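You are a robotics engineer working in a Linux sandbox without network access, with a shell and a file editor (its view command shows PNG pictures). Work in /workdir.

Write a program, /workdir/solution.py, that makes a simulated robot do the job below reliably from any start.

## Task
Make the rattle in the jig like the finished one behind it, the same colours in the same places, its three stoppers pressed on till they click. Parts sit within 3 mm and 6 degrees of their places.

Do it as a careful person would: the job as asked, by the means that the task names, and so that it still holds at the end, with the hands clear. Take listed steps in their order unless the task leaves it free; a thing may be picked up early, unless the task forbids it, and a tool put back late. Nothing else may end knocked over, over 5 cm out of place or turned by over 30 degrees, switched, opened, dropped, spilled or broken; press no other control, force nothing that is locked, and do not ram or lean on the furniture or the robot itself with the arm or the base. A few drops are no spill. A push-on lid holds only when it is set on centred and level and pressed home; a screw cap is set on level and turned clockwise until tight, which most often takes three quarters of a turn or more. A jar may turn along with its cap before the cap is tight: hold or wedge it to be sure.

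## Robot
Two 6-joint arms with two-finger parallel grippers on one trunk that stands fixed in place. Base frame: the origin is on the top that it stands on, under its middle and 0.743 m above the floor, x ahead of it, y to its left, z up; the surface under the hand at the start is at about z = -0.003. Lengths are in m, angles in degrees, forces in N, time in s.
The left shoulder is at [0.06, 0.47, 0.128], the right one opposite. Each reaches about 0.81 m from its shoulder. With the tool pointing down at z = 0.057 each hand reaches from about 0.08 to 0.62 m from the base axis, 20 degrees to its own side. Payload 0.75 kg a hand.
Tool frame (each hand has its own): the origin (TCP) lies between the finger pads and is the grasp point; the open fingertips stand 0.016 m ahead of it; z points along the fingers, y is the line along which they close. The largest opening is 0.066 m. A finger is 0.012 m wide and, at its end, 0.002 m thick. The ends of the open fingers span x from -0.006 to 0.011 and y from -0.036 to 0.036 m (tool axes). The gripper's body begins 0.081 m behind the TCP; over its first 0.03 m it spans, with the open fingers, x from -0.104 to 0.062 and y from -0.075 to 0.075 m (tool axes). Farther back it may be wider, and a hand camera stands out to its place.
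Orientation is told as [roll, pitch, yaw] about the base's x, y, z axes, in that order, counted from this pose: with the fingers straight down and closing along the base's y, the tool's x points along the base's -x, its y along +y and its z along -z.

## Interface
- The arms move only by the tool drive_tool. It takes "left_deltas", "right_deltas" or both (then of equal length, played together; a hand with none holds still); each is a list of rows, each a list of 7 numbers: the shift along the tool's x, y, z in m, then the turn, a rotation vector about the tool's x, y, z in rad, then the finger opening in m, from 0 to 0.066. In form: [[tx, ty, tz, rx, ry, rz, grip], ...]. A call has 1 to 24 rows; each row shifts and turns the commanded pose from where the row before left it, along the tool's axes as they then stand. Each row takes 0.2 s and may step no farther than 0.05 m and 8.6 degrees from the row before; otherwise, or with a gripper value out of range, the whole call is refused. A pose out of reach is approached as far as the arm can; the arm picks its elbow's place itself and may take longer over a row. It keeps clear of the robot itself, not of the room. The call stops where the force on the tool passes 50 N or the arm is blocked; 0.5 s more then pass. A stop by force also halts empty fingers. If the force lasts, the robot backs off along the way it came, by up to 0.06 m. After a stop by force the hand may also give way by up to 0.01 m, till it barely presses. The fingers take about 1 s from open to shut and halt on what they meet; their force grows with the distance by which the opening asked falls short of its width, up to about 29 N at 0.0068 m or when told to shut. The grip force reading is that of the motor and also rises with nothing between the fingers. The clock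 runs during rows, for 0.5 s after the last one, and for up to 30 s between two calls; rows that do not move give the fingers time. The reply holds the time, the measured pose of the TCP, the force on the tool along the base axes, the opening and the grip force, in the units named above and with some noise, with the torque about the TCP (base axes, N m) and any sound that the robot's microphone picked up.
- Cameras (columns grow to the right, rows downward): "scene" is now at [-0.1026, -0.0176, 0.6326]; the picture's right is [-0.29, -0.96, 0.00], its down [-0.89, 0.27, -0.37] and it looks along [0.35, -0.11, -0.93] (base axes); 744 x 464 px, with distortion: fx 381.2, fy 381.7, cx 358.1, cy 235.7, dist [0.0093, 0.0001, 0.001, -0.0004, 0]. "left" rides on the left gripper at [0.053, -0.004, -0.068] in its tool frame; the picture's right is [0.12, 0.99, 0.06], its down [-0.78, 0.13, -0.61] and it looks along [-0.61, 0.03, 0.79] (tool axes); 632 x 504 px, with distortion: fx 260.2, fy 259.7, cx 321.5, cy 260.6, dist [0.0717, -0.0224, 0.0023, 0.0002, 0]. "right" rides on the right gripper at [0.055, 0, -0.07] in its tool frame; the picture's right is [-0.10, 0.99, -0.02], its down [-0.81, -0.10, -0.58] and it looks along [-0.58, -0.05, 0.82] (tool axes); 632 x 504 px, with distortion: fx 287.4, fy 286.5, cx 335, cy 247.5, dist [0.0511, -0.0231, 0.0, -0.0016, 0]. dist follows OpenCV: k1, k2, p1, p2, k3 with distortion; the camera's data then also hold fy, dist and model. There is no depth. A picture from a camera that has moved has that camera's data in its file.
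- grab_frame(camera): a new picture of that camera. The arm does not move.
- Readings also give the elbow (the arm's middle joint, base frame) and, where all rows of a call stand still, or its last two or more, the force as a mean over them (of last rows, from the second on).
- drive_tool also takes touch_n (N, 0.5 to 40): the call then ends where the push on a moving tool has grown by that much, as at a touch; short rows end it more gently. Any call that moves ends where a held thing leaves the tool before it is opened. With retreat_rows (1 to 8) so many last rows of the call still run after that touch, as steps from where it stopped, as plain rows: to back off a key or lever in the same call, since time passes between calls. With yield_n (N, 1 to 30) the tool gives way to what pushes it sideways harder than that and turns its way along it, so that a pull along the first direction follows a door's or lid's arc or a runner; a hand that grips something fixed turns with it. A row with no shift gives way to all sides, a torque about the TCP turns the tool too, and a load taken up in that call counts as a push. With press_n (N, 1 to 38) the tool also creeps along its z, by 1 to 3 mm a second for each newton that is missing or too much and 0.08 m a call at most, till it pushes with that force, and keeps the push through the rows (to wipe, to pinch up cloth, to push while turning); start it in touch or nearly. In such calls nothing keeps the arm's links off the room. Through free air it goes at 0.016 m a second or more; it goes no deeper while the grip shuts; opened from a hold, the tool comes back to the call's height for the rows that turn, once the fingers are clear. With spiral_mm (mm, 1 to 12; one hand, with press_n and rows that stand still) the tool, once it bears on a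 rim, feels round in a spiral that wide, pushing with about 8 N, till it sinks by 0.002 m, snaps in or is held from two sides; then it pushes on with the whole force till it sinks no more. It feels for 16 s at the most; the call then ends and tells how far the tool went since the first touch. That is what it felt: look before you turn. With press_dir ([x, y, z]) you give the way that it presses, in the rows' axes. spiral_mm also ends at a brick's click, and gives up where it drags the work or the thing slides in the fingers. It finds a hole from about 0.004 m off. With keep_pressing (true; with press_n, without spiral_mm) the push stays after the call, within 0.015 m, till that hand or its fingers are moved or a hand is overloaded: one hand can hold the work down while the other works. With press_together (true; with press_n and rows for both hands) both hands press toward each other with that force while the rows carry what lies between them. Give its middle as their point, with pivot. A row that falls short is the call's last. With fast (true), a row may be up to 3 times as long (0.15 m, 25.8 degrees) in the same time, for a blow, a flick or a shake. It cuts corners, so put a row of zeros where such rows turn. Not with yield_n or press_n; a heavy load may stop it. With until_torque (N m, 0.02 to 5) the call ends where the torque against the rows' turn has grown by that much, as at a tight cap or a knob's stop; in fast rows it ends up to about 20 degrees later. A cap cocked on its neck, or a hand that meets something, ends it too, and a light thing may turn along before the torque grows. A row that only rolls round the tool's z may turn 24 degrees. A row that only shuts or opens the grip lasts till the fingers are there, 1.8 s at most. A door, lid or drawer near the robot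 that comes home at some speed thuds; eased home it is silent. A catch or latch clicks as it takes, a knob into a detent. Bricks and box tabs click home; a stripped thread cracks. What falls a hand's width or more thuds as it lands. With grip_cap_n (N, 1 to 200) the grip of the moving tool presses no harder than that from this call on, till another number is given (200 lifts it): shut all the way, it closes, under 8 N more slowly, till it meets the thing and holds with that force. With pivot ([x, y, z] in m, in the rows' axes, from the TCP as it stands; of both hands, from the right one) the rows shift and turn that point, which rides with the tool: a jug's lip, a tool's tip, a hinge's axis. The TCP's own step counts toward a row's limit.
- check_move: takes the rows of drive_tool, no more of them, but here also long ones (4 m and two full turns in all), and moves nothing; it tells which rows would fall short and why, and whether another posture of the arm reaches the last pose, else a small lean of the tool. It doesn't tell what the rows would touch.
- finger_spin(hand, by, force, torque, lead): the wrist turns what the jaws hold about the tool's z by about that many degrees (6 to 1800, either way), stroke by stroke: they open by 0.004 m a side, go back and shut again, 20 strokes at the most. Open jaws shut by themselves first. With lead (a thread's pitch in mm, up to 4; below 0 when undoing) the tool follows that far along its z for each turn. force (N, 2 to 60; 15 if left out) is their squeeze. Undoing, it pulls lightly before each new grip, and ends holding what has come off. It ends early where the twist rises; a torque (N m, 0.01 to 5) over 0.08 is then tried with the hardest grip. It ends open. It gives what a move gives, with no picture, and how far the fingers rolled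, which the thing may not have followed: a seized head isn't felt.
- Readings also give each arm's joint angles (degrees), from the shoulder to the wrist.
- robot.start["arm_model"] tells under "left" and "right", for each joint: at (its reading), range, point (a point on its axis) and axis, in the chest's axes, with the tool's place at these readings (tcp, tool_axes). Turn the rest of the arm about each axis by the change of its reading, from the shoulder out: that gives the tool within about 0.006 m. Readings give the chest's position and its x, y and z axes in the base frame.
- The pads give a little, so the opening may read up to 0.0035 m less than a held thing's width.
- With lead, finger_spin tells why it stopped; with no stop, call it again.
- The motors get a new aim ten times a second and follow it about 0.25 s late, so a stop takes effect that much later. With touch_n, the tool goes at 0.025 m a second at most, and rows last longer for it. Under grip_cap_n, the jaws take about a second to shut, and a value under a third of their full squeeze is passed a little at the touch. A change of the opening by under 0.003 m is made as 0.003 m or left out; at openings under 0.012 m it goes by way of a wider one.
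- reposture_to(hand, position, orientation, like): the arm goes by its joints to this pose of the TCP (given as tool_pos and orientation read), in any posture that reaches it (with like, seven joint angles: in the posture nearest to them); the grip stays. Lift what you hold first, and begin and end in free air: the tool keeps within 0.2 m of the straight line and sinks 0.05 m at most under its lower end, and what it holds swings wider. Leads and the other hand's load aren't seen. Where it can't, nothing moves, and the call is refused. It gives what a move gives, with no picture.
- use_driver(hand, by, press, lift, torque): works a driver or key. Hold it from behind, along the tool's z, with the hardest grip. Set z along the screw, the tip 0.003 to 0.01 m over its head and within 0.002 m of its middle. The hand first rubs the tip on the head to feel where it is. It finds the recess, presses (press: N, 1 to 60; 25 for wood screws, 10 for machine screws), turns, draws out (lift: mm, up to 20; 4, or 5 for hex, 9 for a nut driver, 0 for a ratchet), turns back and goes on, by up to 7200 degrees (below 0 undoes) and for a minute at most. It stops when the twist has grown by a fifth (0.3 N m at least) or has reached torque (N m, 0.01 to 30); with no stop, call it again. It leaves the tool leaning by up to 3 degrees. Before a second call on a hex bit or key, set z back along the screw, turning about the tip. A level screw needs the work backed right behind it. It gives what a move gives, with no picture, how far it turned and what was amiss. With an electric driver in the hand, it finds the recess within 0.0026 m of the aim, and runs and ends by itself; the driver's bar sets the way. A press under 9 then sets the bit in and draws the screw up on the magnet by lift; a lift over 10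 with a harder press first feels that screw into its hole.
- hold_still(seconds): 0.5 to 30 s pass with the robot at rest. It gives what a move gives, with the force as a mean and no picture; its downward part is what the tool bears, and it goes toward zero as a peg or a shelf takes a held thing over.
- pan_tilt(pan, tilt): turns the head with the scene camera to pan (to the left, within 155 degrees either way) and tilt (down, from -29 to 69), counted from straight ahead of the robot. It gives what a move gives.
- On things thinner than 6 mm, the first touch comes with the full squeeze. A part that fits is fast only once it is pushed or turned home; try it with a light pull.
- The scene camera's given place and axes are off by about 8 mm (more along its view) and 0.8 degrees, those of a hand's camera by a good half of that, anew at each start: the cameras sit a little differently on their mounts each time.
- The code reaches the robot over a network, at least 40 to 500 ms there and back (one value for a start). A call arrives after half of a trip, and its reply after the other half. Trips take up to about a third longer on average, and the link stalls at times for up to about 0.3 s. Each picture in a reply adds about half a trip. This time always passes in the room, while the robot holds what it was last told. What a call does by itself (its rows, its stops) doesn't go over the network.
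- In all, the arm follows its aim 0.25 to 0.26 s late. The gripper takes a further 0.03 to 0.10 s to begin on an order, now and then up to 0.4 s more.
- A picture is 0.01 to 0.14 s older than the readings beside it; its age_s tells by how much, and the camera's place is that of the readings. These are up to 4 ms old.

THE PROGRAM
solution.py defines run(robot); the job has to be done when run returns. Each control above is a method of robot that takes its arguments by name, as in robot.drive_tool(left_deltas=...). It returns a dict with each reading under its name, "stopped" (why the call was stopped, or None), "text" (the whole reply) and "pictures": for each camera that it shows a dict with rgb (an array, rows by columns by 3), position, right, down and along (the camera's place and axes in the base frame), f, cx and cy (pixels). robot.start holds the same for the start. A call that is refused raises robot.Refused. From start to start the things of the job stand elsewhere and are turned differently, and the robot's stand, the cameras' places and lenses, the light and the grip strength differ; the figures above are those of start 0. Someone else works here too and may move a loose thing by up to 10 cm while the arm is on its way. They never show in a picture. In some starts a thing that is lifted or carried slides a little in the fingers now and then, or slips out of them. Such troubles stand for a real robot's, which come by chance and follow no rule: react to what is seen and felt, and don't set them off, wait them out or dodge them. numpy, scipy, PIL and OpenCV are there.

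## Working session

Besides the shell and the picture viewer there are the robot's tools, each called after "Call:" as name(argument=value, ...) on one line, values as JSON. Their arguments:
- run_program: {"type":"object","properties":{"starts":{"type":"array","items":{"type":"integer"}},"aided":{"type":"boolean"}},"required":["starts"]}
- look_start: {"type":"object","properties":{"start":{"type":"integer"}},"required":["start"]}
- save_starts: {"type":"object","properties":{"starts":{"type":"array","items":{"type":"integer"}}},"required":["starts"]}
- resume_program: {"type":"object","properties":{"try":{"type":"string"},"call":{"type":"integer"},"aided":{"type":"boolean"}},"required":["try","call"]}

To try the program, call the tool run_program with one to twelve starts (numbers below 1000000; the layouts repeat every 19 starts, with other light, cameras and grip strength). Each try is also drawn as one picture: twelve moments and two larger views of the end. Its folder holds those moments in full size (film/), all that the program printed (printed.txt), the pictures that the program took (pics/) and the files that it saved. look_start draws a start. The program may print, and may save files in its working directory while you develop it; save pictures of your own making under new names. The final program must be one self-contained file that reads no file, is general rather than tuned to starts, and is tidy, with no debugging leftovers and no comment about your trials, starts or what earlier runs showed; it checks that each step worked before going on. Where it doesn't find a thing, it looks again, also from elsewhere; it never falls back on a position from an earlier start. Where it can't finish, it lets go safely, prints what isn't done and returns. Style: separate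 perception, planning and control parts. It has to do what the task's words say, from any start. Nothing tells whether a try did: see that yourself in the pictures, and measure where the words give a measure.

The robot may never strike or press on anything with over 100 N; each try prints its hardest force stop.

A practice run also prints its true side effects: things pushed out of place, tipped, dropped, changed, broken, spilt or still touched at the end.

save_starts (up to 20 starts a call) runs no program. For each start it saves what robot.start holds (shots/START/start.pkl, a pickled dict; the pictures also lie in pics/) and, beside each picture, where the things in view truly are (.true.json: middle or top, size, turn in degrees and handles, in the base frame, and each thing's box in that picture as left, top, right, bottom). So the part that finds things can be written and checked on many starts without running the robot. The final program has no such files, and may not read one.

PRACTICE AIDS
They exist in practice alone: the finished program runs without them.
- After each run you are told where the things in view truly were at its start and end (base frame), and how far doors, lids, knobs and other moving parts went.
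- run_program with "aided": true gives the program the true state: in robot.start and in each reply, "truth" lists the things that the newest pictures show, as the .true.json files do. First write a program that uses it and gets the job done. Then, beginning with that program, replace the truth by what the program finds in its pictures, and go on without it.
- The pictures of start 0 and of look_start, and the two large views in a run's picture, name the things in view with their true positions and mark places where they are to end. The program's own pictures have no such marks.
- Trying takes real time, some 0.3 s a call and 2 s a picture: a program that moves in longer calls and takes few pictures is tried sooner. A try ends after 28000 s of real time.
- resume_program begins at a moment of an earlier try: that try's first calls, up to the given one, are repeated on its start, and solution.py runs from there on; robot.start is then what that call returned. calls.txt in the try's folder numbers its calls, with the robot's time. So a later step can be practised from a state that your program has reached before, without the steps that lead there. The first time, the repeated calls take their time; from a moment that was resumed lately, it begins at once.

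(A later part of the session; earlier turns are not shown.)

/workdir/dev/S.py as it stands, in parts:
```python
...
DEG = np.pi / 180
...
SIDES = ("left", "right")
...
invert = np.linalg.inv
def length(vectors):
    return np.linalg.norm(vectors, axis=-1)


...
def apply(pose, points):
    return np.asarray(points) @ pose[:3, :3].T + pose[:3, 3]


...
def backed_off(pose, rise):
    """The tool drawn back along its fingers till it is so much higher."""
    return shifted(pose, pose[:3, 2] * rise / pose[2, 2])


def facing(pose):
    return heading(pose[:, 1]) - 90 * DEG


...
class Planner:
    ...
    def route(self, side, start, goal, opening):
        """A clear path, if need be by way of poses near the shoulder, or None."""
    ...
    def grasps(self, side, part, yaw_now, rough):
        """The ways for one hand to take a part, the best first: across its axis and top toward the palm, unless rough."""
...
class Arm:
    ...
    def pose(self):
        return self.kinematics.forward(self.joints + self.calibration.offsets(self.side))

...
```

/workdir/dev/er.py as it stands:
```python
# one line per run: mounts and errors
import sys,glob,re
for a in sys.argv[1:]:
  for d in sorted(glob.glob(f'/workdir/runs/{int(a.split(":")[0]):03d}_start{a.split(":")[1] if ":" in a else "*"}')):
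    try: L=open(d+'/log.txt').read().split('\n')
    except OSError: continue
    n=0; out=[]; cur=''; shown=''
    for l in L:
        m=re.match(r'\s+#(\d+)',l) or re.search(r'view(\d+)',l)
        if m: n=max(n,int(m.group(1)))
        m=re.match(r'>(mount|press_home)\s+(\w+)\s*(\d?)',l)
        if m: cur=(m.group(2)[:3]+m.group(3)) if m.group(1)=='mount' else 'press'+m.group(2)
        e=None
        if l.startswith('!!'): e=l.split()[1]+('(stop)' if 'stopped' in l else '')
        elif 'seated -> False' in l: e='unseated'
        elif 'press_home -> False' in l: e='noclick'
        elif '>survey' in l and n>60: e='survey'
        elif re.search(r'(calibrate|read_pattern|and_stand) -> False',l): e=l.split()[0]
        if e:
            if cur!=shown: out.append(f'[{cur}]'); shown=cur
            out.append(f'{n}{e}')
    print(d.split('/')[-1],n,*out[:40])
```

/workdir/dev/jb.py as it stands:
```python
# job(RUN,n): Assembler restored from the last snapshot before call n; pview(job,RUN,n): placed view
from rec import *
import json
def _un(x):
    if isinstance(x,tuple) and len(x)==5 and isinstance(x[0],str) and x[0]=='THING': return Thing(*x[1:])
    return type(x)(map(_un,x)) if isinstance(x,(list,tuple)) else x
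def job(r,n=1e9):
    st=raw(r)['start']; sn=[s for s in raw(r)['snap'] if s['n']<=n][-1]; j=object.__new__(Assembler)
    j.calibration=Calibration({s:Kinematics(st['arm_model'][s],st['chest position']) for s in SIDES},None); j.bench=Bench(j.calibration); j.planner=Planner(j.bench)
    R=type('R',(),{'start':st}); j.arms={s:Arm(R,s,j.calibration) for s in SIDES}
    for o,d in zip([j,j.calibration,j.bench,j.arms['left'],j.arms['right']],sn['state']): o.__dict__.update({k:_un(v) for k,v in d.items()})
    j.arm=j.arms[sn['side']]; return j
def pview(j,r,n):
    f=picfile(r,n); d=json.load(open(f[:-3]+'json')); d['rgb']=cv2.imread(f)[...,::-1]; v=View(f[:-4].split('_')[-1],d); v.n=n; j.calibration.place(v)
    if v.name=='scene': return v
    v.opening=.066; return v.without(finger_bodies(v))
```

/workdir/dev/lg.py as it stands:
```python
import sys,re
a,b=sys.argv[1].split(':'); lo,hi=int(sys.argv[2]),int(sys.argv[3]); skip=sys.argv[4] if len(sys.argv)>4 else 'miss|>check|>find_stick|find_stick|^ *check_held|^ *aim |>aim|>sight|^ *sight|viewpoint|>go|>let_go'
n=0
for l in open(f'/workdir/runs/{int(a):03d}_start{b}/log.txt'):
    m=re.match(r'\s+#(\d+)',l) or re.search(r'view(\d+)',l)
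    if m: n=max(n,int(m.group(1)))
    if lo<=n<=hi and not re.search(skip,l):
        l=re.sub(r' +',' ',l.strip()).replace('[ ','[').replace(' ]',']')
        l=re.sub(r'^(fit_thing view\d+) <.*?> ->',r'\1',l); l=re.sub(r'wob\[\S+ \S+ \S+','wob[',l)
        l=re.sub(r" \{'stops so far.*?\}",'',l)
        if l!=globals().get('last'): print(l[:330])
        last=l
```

Call:
run_program(starts=[38,40,41,45,46,51,52,54])

```text
start 38: the program ran to its end; ended at 1081 s after 678 calls; force stops 0; side effects: none; picture: runs/030_start38/film.png
truly, at the start (base frame, m): red bottle top middle [0.127, 0.276, 0.021], turned 94.0 degrees; white bead middle [0.169, -0.35, 0.005], turned 107.0 degrees; yellow bottle top middle [0.142, 0.214, 0.021], turned -76.0 degrees; green bottle top middle [0.063, 0.257, 0.021], turned -68.0 degrees; black bead middle [0.358, -0.095, 0.005], turned -108.0 degrees; red bottle top middle [0.08, 0.199, 0.021], turned 112.0 degrees; yellow bottle top middle [0.095, 0.137, 0.021], turned 109.0 degrees; green bottle top middle [0.158, 0.154, 0.021], turned 89.0 degrees; stopper middle [0.295, -0.258, 0.017], turned -97.0 degrees; stopper middle [0.259, -0.337, 0.017], turned -16.0 degrees; stopper middle [0.268, -0.42, 0.017], turned 8.0 degrees; finished rattle middle [0.462, -0.057, 0.105], turned -86.0 degrees; rattle stick middle [0.232, -0.073, 0.034], turned -86.0 degrees; bottle top board middle [0.112, 0.205, 0.01], turned -75.0 degrees; bead board middle [0.267, -0.344, 0.006], turned -79.0 degrees
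truly, at the end (base frame, m): red bottle top middle [0.232, -0.051, 0.022], turned -48.0 degrees; yellow bottle top middle [0.231, -0.053, 0.04], turned -177.0 degrees; green bottle top middle [0.24, -0.183, 0.04], turned -157.0 degrees; black bead middle [0.236, -0.117, 0.033], turned 98.0 degrees; red bottle top middle [0.236, -0.116, 0.04], turned 40.0 degrees; yellow bottle top middle [0.242, -0.182, 0.022], turned 39.0 degrees; blue bead middle [0.241, -0.182, 0.033], turned 51.0 degrees; green bottle top middle [0.236, -0.117, 0.022], turned -16.0 degrees; stopper middle [0.231, -0.052, 0.06], turned -120.0 degrees; stopper middle [0.24, -0.183, 0.06], turned 134.0 degrees; stopper middle [0.236, -0.117, 0.06], turned 77.0 degrees; bead board middle [0.267, -0.344, 0.006], turned -79.0 degrees; bottle top board middle [0.111, 0.21, 0.01], turned -75.0 degrees; rattle stick middle [0.233, -0.072, 0.034], turned -86.0 degrees
calls 678 cpu 75 filled [4, 4, 4] Fred 82thread Fblue 296thread Forange 569thread

start 40: the program ran to its end; ended at 1157 s after 812 calls; force stops 3, the hardest at 56 N; side effects: none; picture: runs/030_start40/film.png
truly, at the start (base frame, m): red bottle top middle [0.362, 0.239, 0.021], turned -72.0 degrees; white bead middle [0.187, -0.338, 0.017], turned 72.0 degrees; yellow bottle top middle [0.302, 0.231, 0.021], turned -74.0 degrees; green bottle top middle [0.368, 0.178, 0.021], turned 108.0 degrees; black bead middle [0.304, -0.263, 0.005], turned -81.0 degrees; red bottle top middle [0.305, 0.173, 0.021], turned 109.0 degrees; yellow bottle top middle [0.373, 0.119, 0.021], turned -72.0 degrees; blue bead middle [0.435, -0.51, 0.005], turned -96.0 degrees; green bottle top middle [0.314, 0.113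, 0.021], turned -90.0 degrees; stopper middle [0.243, -0.368, 0.017], turned -177.0 degrees; stopper middle [0.252, -0.429, 0.017], turned -34.0 degrees; stopper middle [0.261, -0.463, 0.017], turned -52.0 degrees; bottle top board middle [0.337, 0.175, 0.01], turned -84.0 degrees; rattle stick middle [0.325, -0.102, 0.033], turned -93.0 degrees; finished rattle middle [0.555, -0.113, 0.106], turned -93.0 degrees; bead board middle [0.243, -0.413, 0.006], turned -88.0 degrees
truly, at the end (base frame, m): red bottle top middle [0.327, -0.082, 0.022], turned 71.0 degrees; white bead middle [0.326, -0.083, 0.033], turned 31.0 degrees; yellow bottle top middle [0.326, -0.083, 0.039], turned 178.0 degrees; green bottle top middle [0.325, -0.145, 0.022], turned -146.0 degrees; black bead middle [0.324, -0.144, 0.033], turned 1.0 degrees; red bottle top middle [0.323, -0.145, 0.039], turned -28.0 degrees; yellow bottle top middle [0.322, -0.206, 0.022], turned 150.0 degrees; blue bead middle [0.321, -0.207, 0.033], turned -87.0 degrees; green bottle top middle [0.322, -0.208, 0.039], turned 141.0 degrees; stopper middle [0.326, -0.082, 0.058], turned 43.0 degrees; stopper middle [0.324, -0.145, 0.058], turned -49.0 degrees; stopper middle [0.321, -0.207, 0.058], turned -45.0 degrees; bead board middle [0.243, -0.413, 0.006], turned -88.0 degrees; bottle top board middle [0.333, 0.172, 0.01], turned -85.0 degrees; rattle stick middle [0.326, -0.102, 0.033], turned -92.0 degrees
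calls 812 cpu 91 filled [4, 4, 4] 47pick 117pick Fblack 258thread Fyellow 391lay 428lay 498pick 511pick 525pick Forange 683thread

start 41: the program ran to its end; ended at 917 s after 692 calls; force stops 0; side effects: none; picture: runs/030_start41/film.png
truly, at the start (base frame, m): red bottle top middle [0.245, 0.157, 0.022], turned 65.0 degrees; white bead middle [0.251, -0.415, 0.005], turned -178.0 degrees; yellow bottle top middle [0.305, 0.221, 0.022], turned -107.0 degrees; green bottle top middle [0.243, 0.218, 0.022], turned 91.0 degrees; black bead middle [0.402, -0.295, 0.005], turned 116.0 degrees; red bottle top middle [0.241, 0.277, 0.022], turned 84.0 degrees; yellow bottle top middle [0.301, 0.282, 0.022], turned 117.0 degrees; blue bead middle [0.413, -0.473, 0.005], turned -2.0 degrees; green bottle top middle [0.309, 0.162, 0.022], turned -88.0 degrees; stopper middle [0.334, -0.244, 0.005], turned 46.0 degrees; stopper middle [0.345, -0.358, 0.017], turned -154.0 degrees; stopper middle [0.364, -0.455, 0.017], turned -165.0 degrees; bottle top board middle [0.275, 0.219, 0.01], turned -87.0 degrees; rattle stick middle [0.273, -0.077, 0.033], turned -84.0 degrees; finished rattle middle [0.503, -0.055, 0.106], turned -84.0 degrees; bead board middle [0.322, -0.376, 0.006], turned -83.0 degrees
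truly, at the end (base frame, m): red bottle top middle [0.274, -0.057, 0.022], turned -49.0 degrees; yellow bottle top middle [0.285, -0.183, 0.022], turned 41.0 degrees; green bottle top middle [0.285, -0.183, 0.04], turned -32.0 degrees; black bead middle [0.279, -0.12, 0.033], turned 98.0 degrees; red bottle top middle [0.279, -0.12, 0.04], turned -42.0 degrees; yellow bottle top middle [0.273, -0.057, 0.04], turned -32.0 degrees; blue bead middle [0.285, -0.183, 0.033], turned -7.0 degrees; green bottle top middle [0.279, -0.121, 0.022], turned 148.0 degrees; stopper middle [0.272, -0.058, 0.059], turned -116.0 degrees; stopper middle [0.285, -0.183, 0.059], turned 120.0 degrees; stopper middle [0.278, -0.12, 0.059], turned -159.0 degrees; bead board middle [0.322, -0.376, 0.006], turned -83.0 degrees; bottle top board middle [0.27, 0.222, 0.01], turned -87.0 degrees; rattle stick middle [0.274, -0.077, 0.033], turned -84.0 degrees
calls 692 cpu 78 filled [4, 4, 4] Fyellow 188thread Fwhite 250thread Forange 555thread

start 45: the program ran to its end; ended at 1222 s after 820 calls; force stops 0; side effects: none; picture: runs/030_start45/film.png
truly, at the start (base frame, m): red bottle top middle [0.112, 0.239, 0.024], turned -113.0 degrees; white bead middle [0.35, -0.125, 0.006], turned -59.0 degrees; yellow bottle top middle [0.156, 0.364, 0.024], turned -113.0 degrees; green bottle top middle [0.135, 0.301, 0.024], turned 58.0 degrees; black bead middle [0.217, -0.254, 0.006], turned 167.0 degrees; red bottle top middle [0.221, 0.341, 0.024], turned 66.0 degrees; yellow bottle top middle [0.199, 0.276, 0.024], turned 85.0 degrees; blue bead middle [0.393, -0.095, 0.006], turned -44.0 degrees; green bottle top middle [0.178, 0.215, 0.024], turned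 71.0 degrees; stopper middle [0.384, -0.193, 0.019], turned -33.0 degrees; stopper middle [0.446, -0.312, 0.019], turned 91.0 degrees; stopper middle [0.363, -0.436, 0.006], turned 112.0 degrees; bead board middle [0.385, -0.287, 0.007], turned -63.0 degrees; bottle top board middle [0.167, 0.289, 0.011], turned -109.0 degrees
truly, at the end (base frame, m): red bottle top middle [0.273, 0.007, 0.024], turned 148.0 degrees; white bead middle [0.274, 0.008, 0.036], turned -57.0 degrees; yellow bottle top middle [0.274, 0.008, 0.044], turned 96.0 degrees; green bottle top middle [0.288, -0.13, 0.044], turned -115.0 degrees; black bead middle [0.281, -0.061, 0.036], turned 127.0 degrees; red bottle top middle [0.281, -0.061, 0.044], turned -68.0 degrees; yellow bottle top middle [0.287, -0.131, 0.024], turned -101.0 degrees; blue bead middle [0.287, -0.13, 0.036], turned 94.0 degrees; green bottle top middle [0.28, -0.062, 0.024], turned -35.0 degrees; stopper middle [0.28, -0.061, 0.065], turned -136.0 degrees; stopper middle [0.274, 0.008, 0.065], turned 47.0 degrees; stopper middle [0.287, -0.131, 0.065], turned -107.0 degrees; bottle top board middle [0.17, 0.292, 0.011], turned -110.0 degrees; bead board middle [0.385, -0.287, 0.007], turned -63.0 degrees
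calls 820 cpu 118 filled [4, 4, 4] Fyellow 171thread Fblue 269thread 374lay 477pick Forange 706thread 748check_held

start 46: the program ran to its end; ended at 904 s after 686 calls; force stops 0; side effects: none; picture: runs/030_start46/film.png
truly, at the start (base frame, m): red bottle top middle [0.446, 0.307, 0.019], turned -128.0 degrees; white bead middle [0.249, -0.122, 0.003], turned 40.0 degrees; yellow bottle top middle [0.504, 0.281, 0.019], turned 86.0 degrees; green bottle top middle [0.479, 0.225, 0.019], turned 46.0 degrees; black bead middle [0.464, -0.118, 0.003], turned -49.0 degrees; red bottle top middle [0.452, 0.171, 0.019], turned -110.0 degrees; yellow bottle top middle [0.395, 0.199, 0.019], turned -118.0 degrees; blue bead middle [0.441, -0.459, 0.003], turned 73.0 degrees; green bottle top middle [0.42, 0.252, 0.019], turned -105.0 degrees; stopper middle [0.4, -0.233, 0.003], turned 48.0 degrees; stopper middle [0.265, -0.283, 0.014], turned -153.0 degrees; stopper middle [0.278, -0.399, 0.014], turned -145.0 degrees; rattle stick middle [0.336, -0.09, 0.031], turned -90.0 degrees; finished rattle middle [0.567, -0.083, 0.104], turned -90.0 degrees; bottle top board middle [0.45, 0.24, 0.007], turned -115.0 degrees; bead board middle [0.256, -0.361, 0.004], turned -77.0 degrees
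truly, at the end (base frame, m): red bottle top middle [0.337, -0.07, 0.019], turned 49.0 degrees; white bead middle [0.337, -0.069, 0.03], turned 3.0 degrees; yellow bottle top middle [0.337, -0.196, 0.019], turned -72.0 degrees; green bottle top middle [0.336, -0.196, 0.037], turned -98.0 degrees; black bead middle [0.337, -0.133, 0.03], turned 104.0 degrees; red bottle top middle [0.337, -0.132, 0.037], turned 109.0 degrees; yellow bottle top middle [0.338, -0.069, 0.037], turned 98.0 degrees; blue bead middle [0.337, -0.197, 0.03], turned 76.0 degrees; green bottle top middle [0.336, -0.133, 0.019], turned 107.0 degrees; stopper middle [0.337, -0.133, 0.056], turned 42.0 degrees; stopper middle [0.337, -0.07, 0.056], turned -178.0 degrees; stopper middle [0.336, -0.196, 0.056], turned -164.0 degrees; bead board middle [0.256, -0.361, 0.004], turned -77.0 degrees; bottle top board middle [0.449, 0.24, 0.007], turned -115.0 degrees; rattle stick middle [0.337, -0.09, 0.031], turned -90.0 degrees
calls 686 cpu 65 filled [4, 4, 4] Fred 80thread Fblack 281thread Forange 519thread 540pick

start 51: the program ran to its end; ended at 1510 s after 734 calls; force stops 0; side effects: none; picture: runs/030_start51/film.png
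truly, at the start (base frame, m): red bottle top middle [0.371, 0.331, 0.022], turned -63.0 degrees; white bead middle [0.285, -0.323, 0.005], turned 42.0 degrees; yellow bottle top middle [0.358, 0.394, 0.022], turned 99.0 degrees; green bottle top middle [0.292, 0.38, 0.022], turned 102.0 degrees; black bead middle [0.178, -0.301, 0.005], turned 133.0 degrees; red bottle top middle [0.307, 0.318, 0.022], turned -64.0 degrees; yellow bottle top middle [0.385, 0.271, 0.022], turned -69.0 degrees; blue bead middle [0.235, -0.129, 0.015], turned 1.0 degrees; green bottle top middle [0.32, 0.254, 0.022], turned 98.0 degrees; stopper middle [0.348, -0.232, 0.017], turned -13.0 degrees; stopper middle [0.362, -0.288, 0.017], turned -85.0 degrees; stopper middle [0.379, -0.33, 0.017], turned 122.0 degrees; rattle stick middle [0.261, 0.022, 0.034], turned -86.0 degrees; finished rattle middle [0.491, 0.039, 0.105], turned -86.0 degrees; bottle top board middle [0.339, 0.324, 0.01], turned -77.0 degrees; bead board middle [0.36, -0.296, 0.006], turned -75.0 degrees
truly, at the end (base frame, m): red bottle top middle [0.427, 0.121, 0.0], turned -55.0 degrees; white bead middle [0.26, 0.042, 0.034], turned -21.0 degrees; yellow bottle top middle [0.272, -0.091, 0.022], turned 110.0 degrees; green bottle top middle [0.291, 0.381, 0.022], turned 102.0 degrees; black bead middle [0.266, -0.025, 0.034], turned 92.0 degrees; red bottle top middle [0.261, 0.043, 0.022], turned 150.0 degrees; yellow bottle top middle [0.259, 0.042, 0.041], turned 26.0 degrees; blue bead middle [0.27, -0.091, 0.034], turned -41.0 degrees; green bottle top middle [0.265, -0.024, 0.022], turned -29.0 degrees; stopper middle [0.348, -0.232, 0.017], turned -13.0 degrees; stopper middle [0.362, -0.288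, 0.017], turned -85.0 degrees; stopper middle [0.379, -0.33, 0.017], turned 122.0 degrees; bottle top board middle [0.338, 0.325, 0.01], turned -77.0 degrees; bead board middle [0.36, -0.296, 0.006], turned -75.0 degrees
Not done: the red bottle top did not get onto pin 2. The three pins hold [3, 2, 2] of their 4 parts each.
calls 734 cpu 207 filled [3, 2, 2] 170pick 202check_held Fwhite 346thread Fred 579lay 605approach 611approach 617approach 623approach 634approach 640approach

start 52: the program ran to its end; ended at 842 s after 621 calls; force stops 0; side effects: none; picture: runs/030_start52/film.png
truly, at the start (base frame, m): red bottle top middle [0.344, 0.183, 0.023], turned 79.0 degrees; white bead middle [0.297, -0.365, 0.018], turned -53.0 degrees; yellow bottle top middle [0.345, 0.31, 0.023], turned 98.0 degrees; green bottle top middle [0.276, 0.185, 0.023], turned 76.0 degrees; red bottle top middle [0.278, 0.249, 0.023], turned -86.0 degrees; yellow bottle top middle [0.279, 0.313, 0.023], turned -101.0 degrees; blue bead middle [0.402, -0.347, 0.006], turned 8.0 degrees; green bottle top middle [0.342, 0.248, 0.023], turned -68.0 degrees; stopper middle [0.259, -0.255, 0.006], turned -21.0 degrees; stopper middle [0.265, -0.336, 0.018], turned 34.0 degrees; stopper middle [0.293, -0.434, 0.018], turned -53.0 degrees; finished rattle middle [0.516, -0.059, 0.107], turned -86.0 degrees; rattle stick middle [0.286, -0.074, 0.036], turned -86.0 degrees; bottle top board middle [0.31, 0.248, 0.011], turned -91.0 degrees; bead board middle [0.247, -0.366, 0.007], turned -76.0 degrees
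truly, at the end (base frame, m): red bottle top middle [0.289, -0.121, 0.042], turned -176.0 degrees; white bead middle [0.286, -0.055, 0.035], turned -73.0 degrees; yellow bottle top middle [0.295, -0.187, 0.024], turned -53.0 degrees; green bottle top middle [0.291, -0.121, 0.024], turned -43.0 degrees; black bead middle [0.291, -0.121, 0.035], turned 69.0 degrees; red bottle top middle [0.287, -0.053, 0.024], turned 75.0 degrees; yellow bottle top middle [0.286, -0.055, 0.042], turned 111.0 degrees; blue bead middle [0.294, -0.187, 0.035], turned 126.0 degrees; green bottle top middle [0.295, -0.187, 0.042], turned 154.0 degrees; stopper middle [0.29, -0.121, 0.062], turned -120.0 degrees; stopper middle [0.286, -0.054, 0.062], turned -78.0 degrees; stopper middle [0.294, -0.187, 0.062], turned -113.0 degrees; bead board middle [0.247, -0.366, 0.007], turned -76.0 degrees; bottle top board middle [0.31, 0.252, 0.011], turned -91.0 degrees; rattle stick middle [0.287, -0.075, 0.036], turned -86.0 degrees
calls 621 cpu 71 filled [4, 4, 4] 47pick Fblue 263thread 286go Fred 397lay Forange 499thread

start 54: the program ran to its end; ended at 1050 s after 778 calls; force stops 0; side effects: none; picture: runs/030_start54/film.png
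truly, at the start (base frame, m): red bottle top middle [0.431, 0.155, 0.019], turned 79.0 degrees; white bead middle [0.408, -0.072, 0.001], turned 84.0 degrees; yellow bottle top middle [0.354, 0.282, 0.019], turned -89.0 degrees; green bottle top middle [0.36, 0.214, 0.019], turned 78.0 degrees; black bead middle [0.226, -0.157, 0.002], turned -170.0 degrees; red bottle top middle [0.424, 0.285, 0.019], turned 76.0 degrees; yellow bottle top middle [0.364, 0.149, 0.019], turned -75.0 degrees; blue bead middle [0.197, -0.427, 0.014], turned -151.0 degrees; green bottle top middle [0.429, 0.221, 0.019], turned -90.0 degrees; stopper middle [0.239, -0.242, 0.014], turned -70.0 degrees; stopper middle [0.246, -0.279, 0.014], turned -138.0 degrees; stopper middle [0.274, -0.356, 0.014], turned 99.0 degrees; rattle stick middle [0.285, -0.022, 0.032], turned -88.0 degrees; bottle top board middle [0.393, 0.218, 0.007], turned -86.0 degrees; finished rattle middle [0.515, -0.014, 0.102], turned -88.0 degrees; bead board middle [0.226, -0.325, 0.003], turned -79.0 degrees
truly, at the end (base frame, m): red bottle top middle [0.284, 0.0, 0.02], turned 102.0 degrees; yellow bottle top middle [0.285, 0.0, 0.039], turned 128.0 degrees; green bottle top middle [0.29, -0.136, 0.039], turned -58.0 degrees; red bottle top middle [0.287, -0.069, 0.039], turned -70.0 degrees; yellow bottle top middle [0.29, -0.137, 0.02], turned 111.0 degrees; blue bead middle [0.289, -0.138, 0.032], turned -147.0 degrees; green bottle top middle [0.287, -0.067, 0.02], turned 76.0 degrees; stopper middle [0.285, 0.0, 0.06], turned -152.0 degrees; stopper middle [0.287, -0.069, 0.06], turned 22.0 degrees; stopper middle [0.289, -0.137, 0.06], turned 71.0 degrees; bead board middle [0.226, -0.325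, 0.003], turned -79.0 degrees; bottle top board middle [0.393, 0.218, 0.007], turned -86.0 degrees
calls 778 cpu 92 filled [4, 4, 4] Fyellow 201thread Fblack 308lay 591sight Forange 629thread
```

```bash
cd /workdir && python3 dev/er.py 30 && python3 dev/lg.py 30:51 598 612 'fit_thing|learn_from|miss' | cut -c1-200 | head -60
```

```text
030_start38 678 [red0] 82thread 84survey [whi0] 220survey [blu2] 296thread 298survey [ora1] 569thread 571survey
030_start40 812 [red0] 47pick [gre1] 117pick(stop) [whi0] 213survey [bla1] 258thread 260survey [yel0] 391lay 393survey 428lay 498pick(stop) 511pick(stop) 525pick(stop) [ora0] 683thread 685survey
030_start41 692 [yel2] 188thread 190survey [whi0] 231survey 250thread 252survey 271survey [ora0] 555thread 557survey
030_start45 820 [yel2] 171thread 173survey [blu2] 269thread 271survey [yel0] 325survey 334survey 350survey 374lay(stop) 376survey [gre2] 477pick(stop) [ora0] 535survey [ora2] 624survey 635survey 647survey 663survey 706thread 708survey 748check_held 759unseated
030_start46 686 [red0] 80thread 82survey [bla1] 281thread 283survey [ora0] 519thread 521survey 540pick(stop) 542survey
030_start51 734 [yel2] 170pick 202check_held 217unseated [whi0] 252survey 271survey 288survey 305survey 346thread 348survey [bla1] 420survey [red1] 579lay 581survey 605approach 611approach 617approach 623approach 634approach 640approach 646approach 652approach 663approach 669approach 675approach 681approach 692approach 698approach 704approach 710approach 721approach 727approach 733approach
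030_start52 621 [red0] 47pick [blu2] 263thread 265survey 286go [red1] 397lay 399survey [ora0] 499thread 501survey
030_start54 778 10find_jig_and_stand [yel2] 201thread 203survey [bla1] 278survey 308lay 310survey [ora1] 591sight 629thread 631survey
#598 t1166 l n4 [411.9 82.7 129.7] [-3.6, 1.7, -175.4] F [-16.5, 17.6, -5.7] w66.0>65.5/0.0
go -> [418.1 86.2 136.]y-172t[0. 0.] 0.2s
>go 0.066
#600 t1170 l n14 [377.4 134.2 104.3] [14.9, -1.2, -117.4] F [-7.1, 8.9, 0.8] w66.0>65.5/0.0
go -> [380.9 136.5 105.]y-112t[11.7 -10.7] 0.1s
locate_part view601 red [431.3 134.6 12.3] -> <red [435.6 124.1 -1.6] ax[0.4 -0.3 57.3] q0.95> 95/96 sw0.25 0.0s
locate_part view599 yellow [293.3 -1.4 12.3] -> <yellow [296.6 -2.1 11.5] ax[-33.4 1.3 46.6] q0.87> 39/96 sw-0.50 0.1s
locate_part view599 white [307.3 84.6 12.3] -> <white [295.3 83. -2.7] ax[-3.3 57.2 -0.2] q0.82> 45/64 sw-1.99 0.1s
inspect -> [] 3.1s
>inspect [435.6 124.1 -1.6]
>go 0.066
#602 t1179 l n22 [414.9 188.7 80.9] [-13.8, -18.0, -0.5] F [2.6, -0.6, 6.1] w66.0>65.5/0.1
go -> [421.9 194.8 82.9]y-0t[17.1 -15.8] 0.2s
>go 0.066
#604 t1184 l n13 [383.6 113. 82.3] [10.2, -20.2, -65.3] F [-8.5, 10.5, -1.0] w66.0>65.5/0.1
go -> [389.1 119.3 90.4]y-56t[17.1 -15.8] 0.1s
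locate_part view603 red [421.6 134.1 12.3] -> <red [435.1 124.9 -1.1] ax[0.2 -0.3 57.3] q0.93> 94/96 sw0.19 0.0s
locate_part view605 red [421.6 130.1 12.3] -> <red [436.2 124.8 -0.] ax[0.3 -0.5 57.3] q0.93> 95/96 sw0.15 0.0s
inspect -> [<red [435. 125. -0.9] ax[0.2 -0.4 57.3] q2.93>] 2.1s
find -> <red [435. 125. -0.9] ax[0.2 -0.4 57.3] q4.00> 14.8s
>pick <red [435. 125. -0.9] ax[0.2 -0.4 57.3] q4.00>
>approach <red [435. 125. -0.9] ax[0.2 -0.4 57.3] q4.00>
!! approach Mishap('there is no room for the fingers')
>recover
#606 t1189 l n3 [383.6 113. 82.1] [10.2, -20.1, -65.4] F [-8.3, 11.1, -0.9] w66.0>65.5/0.1 {'grip_cap_n': 200}
#607 t1191 l n4 [383.5 113.1 111.3] [10.2, -20.5, -65.3] F [-1.0, 0.0, -7.9] w66.0>65.5/0.1
>mount red 1
>find red
>inspect [435. 125. -0.9]
>go 0.066
#608 t1194 l n12 [399.2 208.4 91.1] [-15.6, -25.9, -9.6] F [-9.4, 6.1, 1.3] w66.0>65.5/0.0
go -> [406.9 214.8 95.5]y-12t[22.3 -20.6] 0.1s
>go 0.066
#610 t1197 l n6 [410.6 122.4 115.6] [-9.8, -20.6, -10.5] F [2.1, -0.9, 6.4] w66.0>65.5/0.1
go -> [416.3 127.9 116.2]y-10t[17.2 -15.8] 0.1s
locate_part view609 red [419. 137. 12.3] -> <red [434.9 124.1 -1.7] ax[0.2 -0.5 57.3] q0.92> 95/96 sw0.07 0.0s
locate_part view611 red [423. 127. 12.3] -> <red [436.4 125.7 -1.1] ax[0.2 -0.2 57.3] q0.95> 96/96 sw0.25 0.0s
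inspect -> [<red [436. 125.8 -0.4] ax[0.6 -0.3 57.3] q2.94>] 1.3s
find -> <red [436. 125.8 -0.4] ax[0.6 -0.3 57.3] q4.00> 1.3s
>pick <red [436. 125.8 -0.4] ax[0.6 -0.3 57.3] q4.00>
>approach <red [436. 125.8 -0.4] ax[0.6 -0.3 57.3] q4.00>
!! approach Mishap('there is no room for the fingers')
>recover
#612 t1202 l n3 [410.2 122.3 113.8] [-9.8, -20.6, -10.6] F [3.7, -1.9, 7.2] w66.0>65.5/0.1 {'grip_cap_n': 200}
```

```bash
cd /workdir/dev && cat p2.py && python3 p2.py 30:51:603 30:51:605
```

```text
# pictures from several runs: RUN:START:view ...
from rec import *
import sys
ims=[]
for a in sys.argv[1:]:
    r,n=a.rsplit(':',1); m=picmap(r); n=min(m,key=lambda k:abs(k-int(n)-.1))
    im=cv2.imread(m[n]); cv2.putText(im,f'{r} {n}',(5,20),0,.7,(255,0,255),2); ims.append(im)
cv2.imwrite('v.png',mont(ims,min(3,len(ims))))
```

View /workdir/dev/v.png

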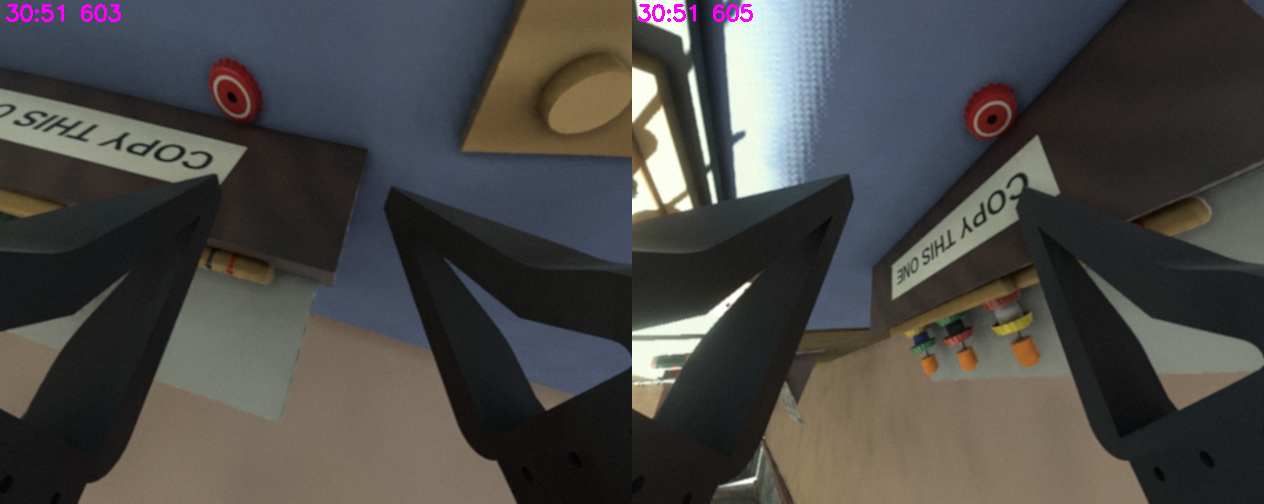

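```bash
cd /workdir/dev && cat > t41.py <<'EOF'
from jb import *
import time
j=job('30:51',605); P=j.planner
part=[p for p in j.bench.parts if p.score>=4][0]
print(part.centre*1e3, apply(invert(j.bench.stand),part.centre)*1e3, part.radius, j.calibration.table, j.arm.side)
for p in j.bench.parts: print(p.colour,(p.centre*1e3).round(),round(p.score,2)) if length(p.centre-part.centre)<.15 else 0
for side in SIDES:
  for rough in (False,True):
    g=P.grasps(side,part,facing(j.arm.pose),rough); print(side,rough,len(g))
    for x in g[:16:2]:
        print('  ',round(x.cost,1),round(facing(x.pose)/DEG),(x.pose[:2,2]).round(2),x.pinch,P.route(side,j.arms[side].pose,backed_off(x.pose,.022),.066) is not None)
EOF
python3 t41.py
```

```text
[435.02664889 125.02597647  -0.91068488] [-87.13082181 -59.36772908   0.75562594] 0.01585375508600233 -0.0016663108226402132 left
red [435. 125.  -1.] 4
white [295.  83.  -3.] 1.82
black [450. 106.  12.] 0.22
left False 0
left True 0
right False 0
right True 0
```

```bash
cd /workdir && python3 dev/lg.py 30:40 492 545 'fit_thing|learn_from|miss|locate|>go|go ->|sight' | cut -c1-200 | head -90
```

```text
#492 t741 r n12 [162.4 -141.1 33.3] [1.3, -1.3, -151.3] F [-0.3, 1.8, 5.7] w43.6>44.1/0.0
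approach -> <grasp [159.9 -133.9 12.4]y-152t[0. 0.] w44 c106.5> 0.9s
#494 t742 r n1 [158.1 -141. 26.4] [1.3, -0.9, -151.4] F [1.4, 1.3, 5.3] w43.6>44.1/0.1
#495 t743 r n1 [158.2 -141. 25.3] [1.3, -0.9, -151.4] F [1.2, 1.2, 5.8] w43.6>44.1/0.0
#496 t745 r n6 [158.6 -139.4 13.2] [1.1, -0.7, -151.4] F [-4.2, -2.9, 33.0] w43.6>44.9/3.1
straddled yellow [0.1 1.2 -1.7] ax [-0.1 -0.5 -57.3]
#498 t746 r n3 [161.1 -143.6 13.] [1.6, -0.9, -151.6] F [0.6, 3.1, 2.9] w22.6>29.2/20.6 {'grip_cap_n': 200} stopped in row 1 (right hand): the force on the tool passed its limit at 56 N (the readings 
!! pick Mishap('stopped in row 1 (right hand): the force on the tool passed its limit at 56 N (the readings are from after the stop); the commanded pose is now the measured one')
>recover
#499 t748 r n3 [161.1 -143.4 13.] [1.6, -0.8, -151.6] F [0.3, 1.9, 1.3] w40.6>40.1/0.2 {'grip_cap_n': 200}
#500 t749 r n4 [160.4 -144.6 39.7] [1.8, -1.1, -151.6] F [0.1, 1.2, -9.3] w40.6>40.1/0.0
>mount yellow 0
>find yellow
>inspect [162.3 -132.7 -0.5]
#501 t755 r n24 [176.8 -118.7 65.7] [-0.8, 1.4, 47.0] F [-4.2, -11.8, -1.0] w66.0>65.9/0.0
#502 t757 r n7 [181.3 -111.1 66.4] [-1.5, 0.2, 4.7] F [-5.0, -12.3, -1.0] w66.0>65.9/0.1
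#504 t758 r n5 [182.6 -171.4 67.] [-1.8, 0.9, 4.2] F [4.8, 13.2, -1.5] w66.0>65.9/0.0
inspect -> [<yellow [165.8 -135.2 -0.6] ax[1.2 0.1 57.3] q2.97>] 1.1s
find -> <yellow [165.8 -135.2 -0.6] ax[1.2 0.1 57.3] q4.00> 1.1s
>pick <yellow [165.8 -135.2 -0.6] ax[1.2 0.1 57.3] q4.00>
>approach <yellow [165.8 -135.2 -0.6] ax[1.2 0.1 57.3] q4.00>
#506 t764 r n12 [169.6 -143.5 34.9] [-0.8, -1.2, -61.3] F [1.9, 1.3, 6.0] w43.6>44.1/0.1
approach -> <grasp [167. -137.6 12.2]y-62t[0. 0.] w44 c107.0> 0.9s
#508 t765 r n1 [165.8 -145.5 26.5] [-1.3, -1.2, -61.4] F [1.3, 0.9, 5.7] w43.6>44.1/0.1
#509 t767 r n6 [166.4 -144.6 12.9] [-0.8, -1.3, -61.1] F [3.0, -5.3, 39.0] w43.6>45.4/3.8
straddled yellow [-0.5 -1.1 -2.] ax [-0.2 0.2 -57.3]
#511 t768 r n3 [163.2 -143.4 12.8] [-0.5, -0.8, -61.1] F [0.1, 2.3, 0.1] w22.6>27.9/18.0 {'grip_cap_n': 200} stopped in row 1 (right hand): the force on the tool passed its limit at 56 N (the readings
!! pick Mishap('stopped in row 1 (right hand): the force on the tool passed its limit at 56 N (the readings are from after the stop); the commanded pose is now the measured one')
>recover
#512 t770 r n3 [162.3 -145.7 13.] [-1.0, -1.3, -61.0] F [-2.6, -3.7, -1.3] w40.6>40.7/0.0 {'grip_cap_n': 200}
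#513 t771 r n4 [162.7 -147.2 39.5] [-1.4, -1.6, -61.0] F [-1.6, 0.0, -8.7] w40.6>40.7/0.1
>mount yellow 0
>find yellow
>inspect [165.8 -135.2 -0.6]
#514 t776 r n21 [146.8 -111.4 65.7] [-0.4, 1.6, 73.8] F [-2.4, -12.2, -1.1] w66.0>65.7/0.1
#516 t778 r n6 [202.9 -128.8 66.9] [0.1, 1.8, 73.5] F [1.0, 4.2, 1.8] w66.0>65.7/0.2
inspect -> [<yellow [163.4 -134.9 -0.5] ax[0.6 0.9 57.3] q2.96>] 0.7s
find -> <yellow [163.4 -134.9 -0.5] ax[0.6 0.9 57.3] q4.00> 0.7s
>pick <yellow [163.4 -134.9 -0.5] ax[0.6 0.9 57.3] q4.00>
>approach <yellow [163.4 -134.9 -0.5] ax[0.6 0.9 57.3] q4.00>
#518 t781 r n5 [164.2 -141.6 35.6] [-0.2, 1.4, 73.9] F [1.0, 0.3, 5.9] w43.6>43.9/0.1
approach -> <grasp [164.2 -132.3 12.4]y73t[0. 0.] w44 c106.3> 0.9s
#520 t782 r n1 [164.5 -139.3 24.6] [-0.2, 1.9, 73.9] F [-2.9, -10.7, 2.9] w43.6>43.9/0.0
#521 t783 r n1 [164. -136.5 24.5] [0.1, 1.4, 73.8] F [-1.5, -6.3, 3.0] w43.6>43.9/0.1
#522 t784 r n1 [164.6 -137.4 24.6] [-0.2, 1.7, 74.1] F [-2.2, -9.9, 0.8] w43.6>43.9/0.1
#523 t786 r n6 [164.5 -138.2 13.1] [-0.3, 1.6, 73.4] F [-2.4, -2.5, 32.8] w43.6>43.7/0.1
straddled yellow [-0.2 0. -2.] ax [-1. -0.1 -57.3]
#525 t788 r n3 [167.2 -134.7 13.] [-0.3, 0.3, 73.3] F [0.7, 3.4, 3.9] w22.6>27.5/29.8 {'grip_cap_n': 200} stopped in row 3 (right hand): the force on the tool passed its limit at 50 N (the readings ar
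!! pick Mishap('stopped in row 3 (right hand): the force on the tool passed its limit at 50 N (the readings are from after the stop); the commanded pose is now the measured one')
>recover
#526 t790 r n3 [167.6 -134.9 13.] [-0.5, 0.3, 73.3] F [1.6, 2.2, 0.5] w40.6>40.5/0.0 {'grip_cap_n': 200}
#527 t791 r n4 [166.5 -137. 40.7] [-0.4, 0.7, 73.3] F [-0.6, -0.3, -9.4] w40.6>40.5/0.1
>mount yellow 0
>find yellow
>inspect [163.4 -134.9 -0.5]
#528 t794 r n10 [129.9 -136. 64.7] [1.3, 1.5, 124.1] F [0.5, 6.7, -5.7] w66.0>65.5/0.0
#530 t796 r n5 [188.9 -106.4 68.5] [0.7, 1.2, 109.6] F [-5.5, -12.1, -2.3] w66.0>65.5/0.0
inspect -> [<yellow [165.7 -132.7 -0.5] ax[-0.2 0.7 57.3] q2.96>] 1.0s
find -> <yellow [165.7 -132.7 -0.5] ax[-0.2 0.7 57.3] q4.00> 1.0s
>pick <yellow [165.7 -132.7 -0.5] ax[-0.2 0.7 57.3] q4.00>
>approach <yellow [165.7 -132.7 -0.5] ax[-0.2 0.7 57.3] q4.00>
#532 t800 r n8 [162.4 -140.2 33.7] [1.3, 0.7, 141.0] F [-0.8, 2.8, 6.2] w43.6>43.7/0.2
approach -> <grasp [163.6 -131. 12.4]y-220t[0. 0.] w44 c106.3> 1.0s
#534 t802 r n1 [162.6 -138. 25.] [1.8, 0.9, 141.4] F [-2.8, -11.6, 2.7] w43.6>43.7/0.1
#535 t802 r n1 [163.3 -135.4 24.9] [1.2, 0.8, 141.3] F [-1.4, -7.7, 2.3] w43.6>43.7/0.2
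#536 t803 r n1 [163.3 -135.3 25.3] [1.3, 0.8, 141.3] F [-3.7, -11.6, -0.2] w43.6>43.7/0.1
#537 t804 r n1 [162.6 -137.3 25.2] [1.8, 1.0, 141.3] F [-2.6, -10.7, -0.6] w43.6>43.7/0.1
#538 t805 r n1 [162.5 -136. 26.2] [1.6, 1.0, 141.3] F [-2.8, -10.5, 2.1] w43.6>43.7/0.1
#539 t807 r n6 [164.1 -135.3 13.1] [1.1, 0.8, 141.4] F [0.3, -1.0, 32.2] w43.6>44.9/4.6
straddled yellow [0.2 2. -1.9] ax [-0.9 -0.7 -57.3]
#541 t809 r n3 [163.4 -134.4 13.] [0.8, 0.1, 141.0] F [-1.7, -5.6, 28.5] w22.6>27.9/31.6 {'grip_cap_n': 200}
#542 t810 r n3 [163.5 -134.1 13.] [0.7, 0.1, 141.0] F [-1.7, -5.4, 27.3] w22.6>27.9/32.3 {'grip_cap_n': 200}
#543 t811 r n3 [163.6 -134. 13.2] [0.6, 0.1, 141.1] F [-1.0, -0.9, 31.2] w22.6>29.0/6.4 {'grip_cap_n': 4}
#544 t812 r n3 [163.6 -134. 13.2] [0.6, 0.1, 141.1] F [-0.8, -1.1, 31.6] w22.6>29.0/6.2 {'grip_cap_n': 4}
#545 t814 r n6 [164.5 -135.3 41.5] [1.5, 0.7, 141.2] F [-0.2, 0.8, -9.1] w22.6>28.8/5.7
>check_held
```

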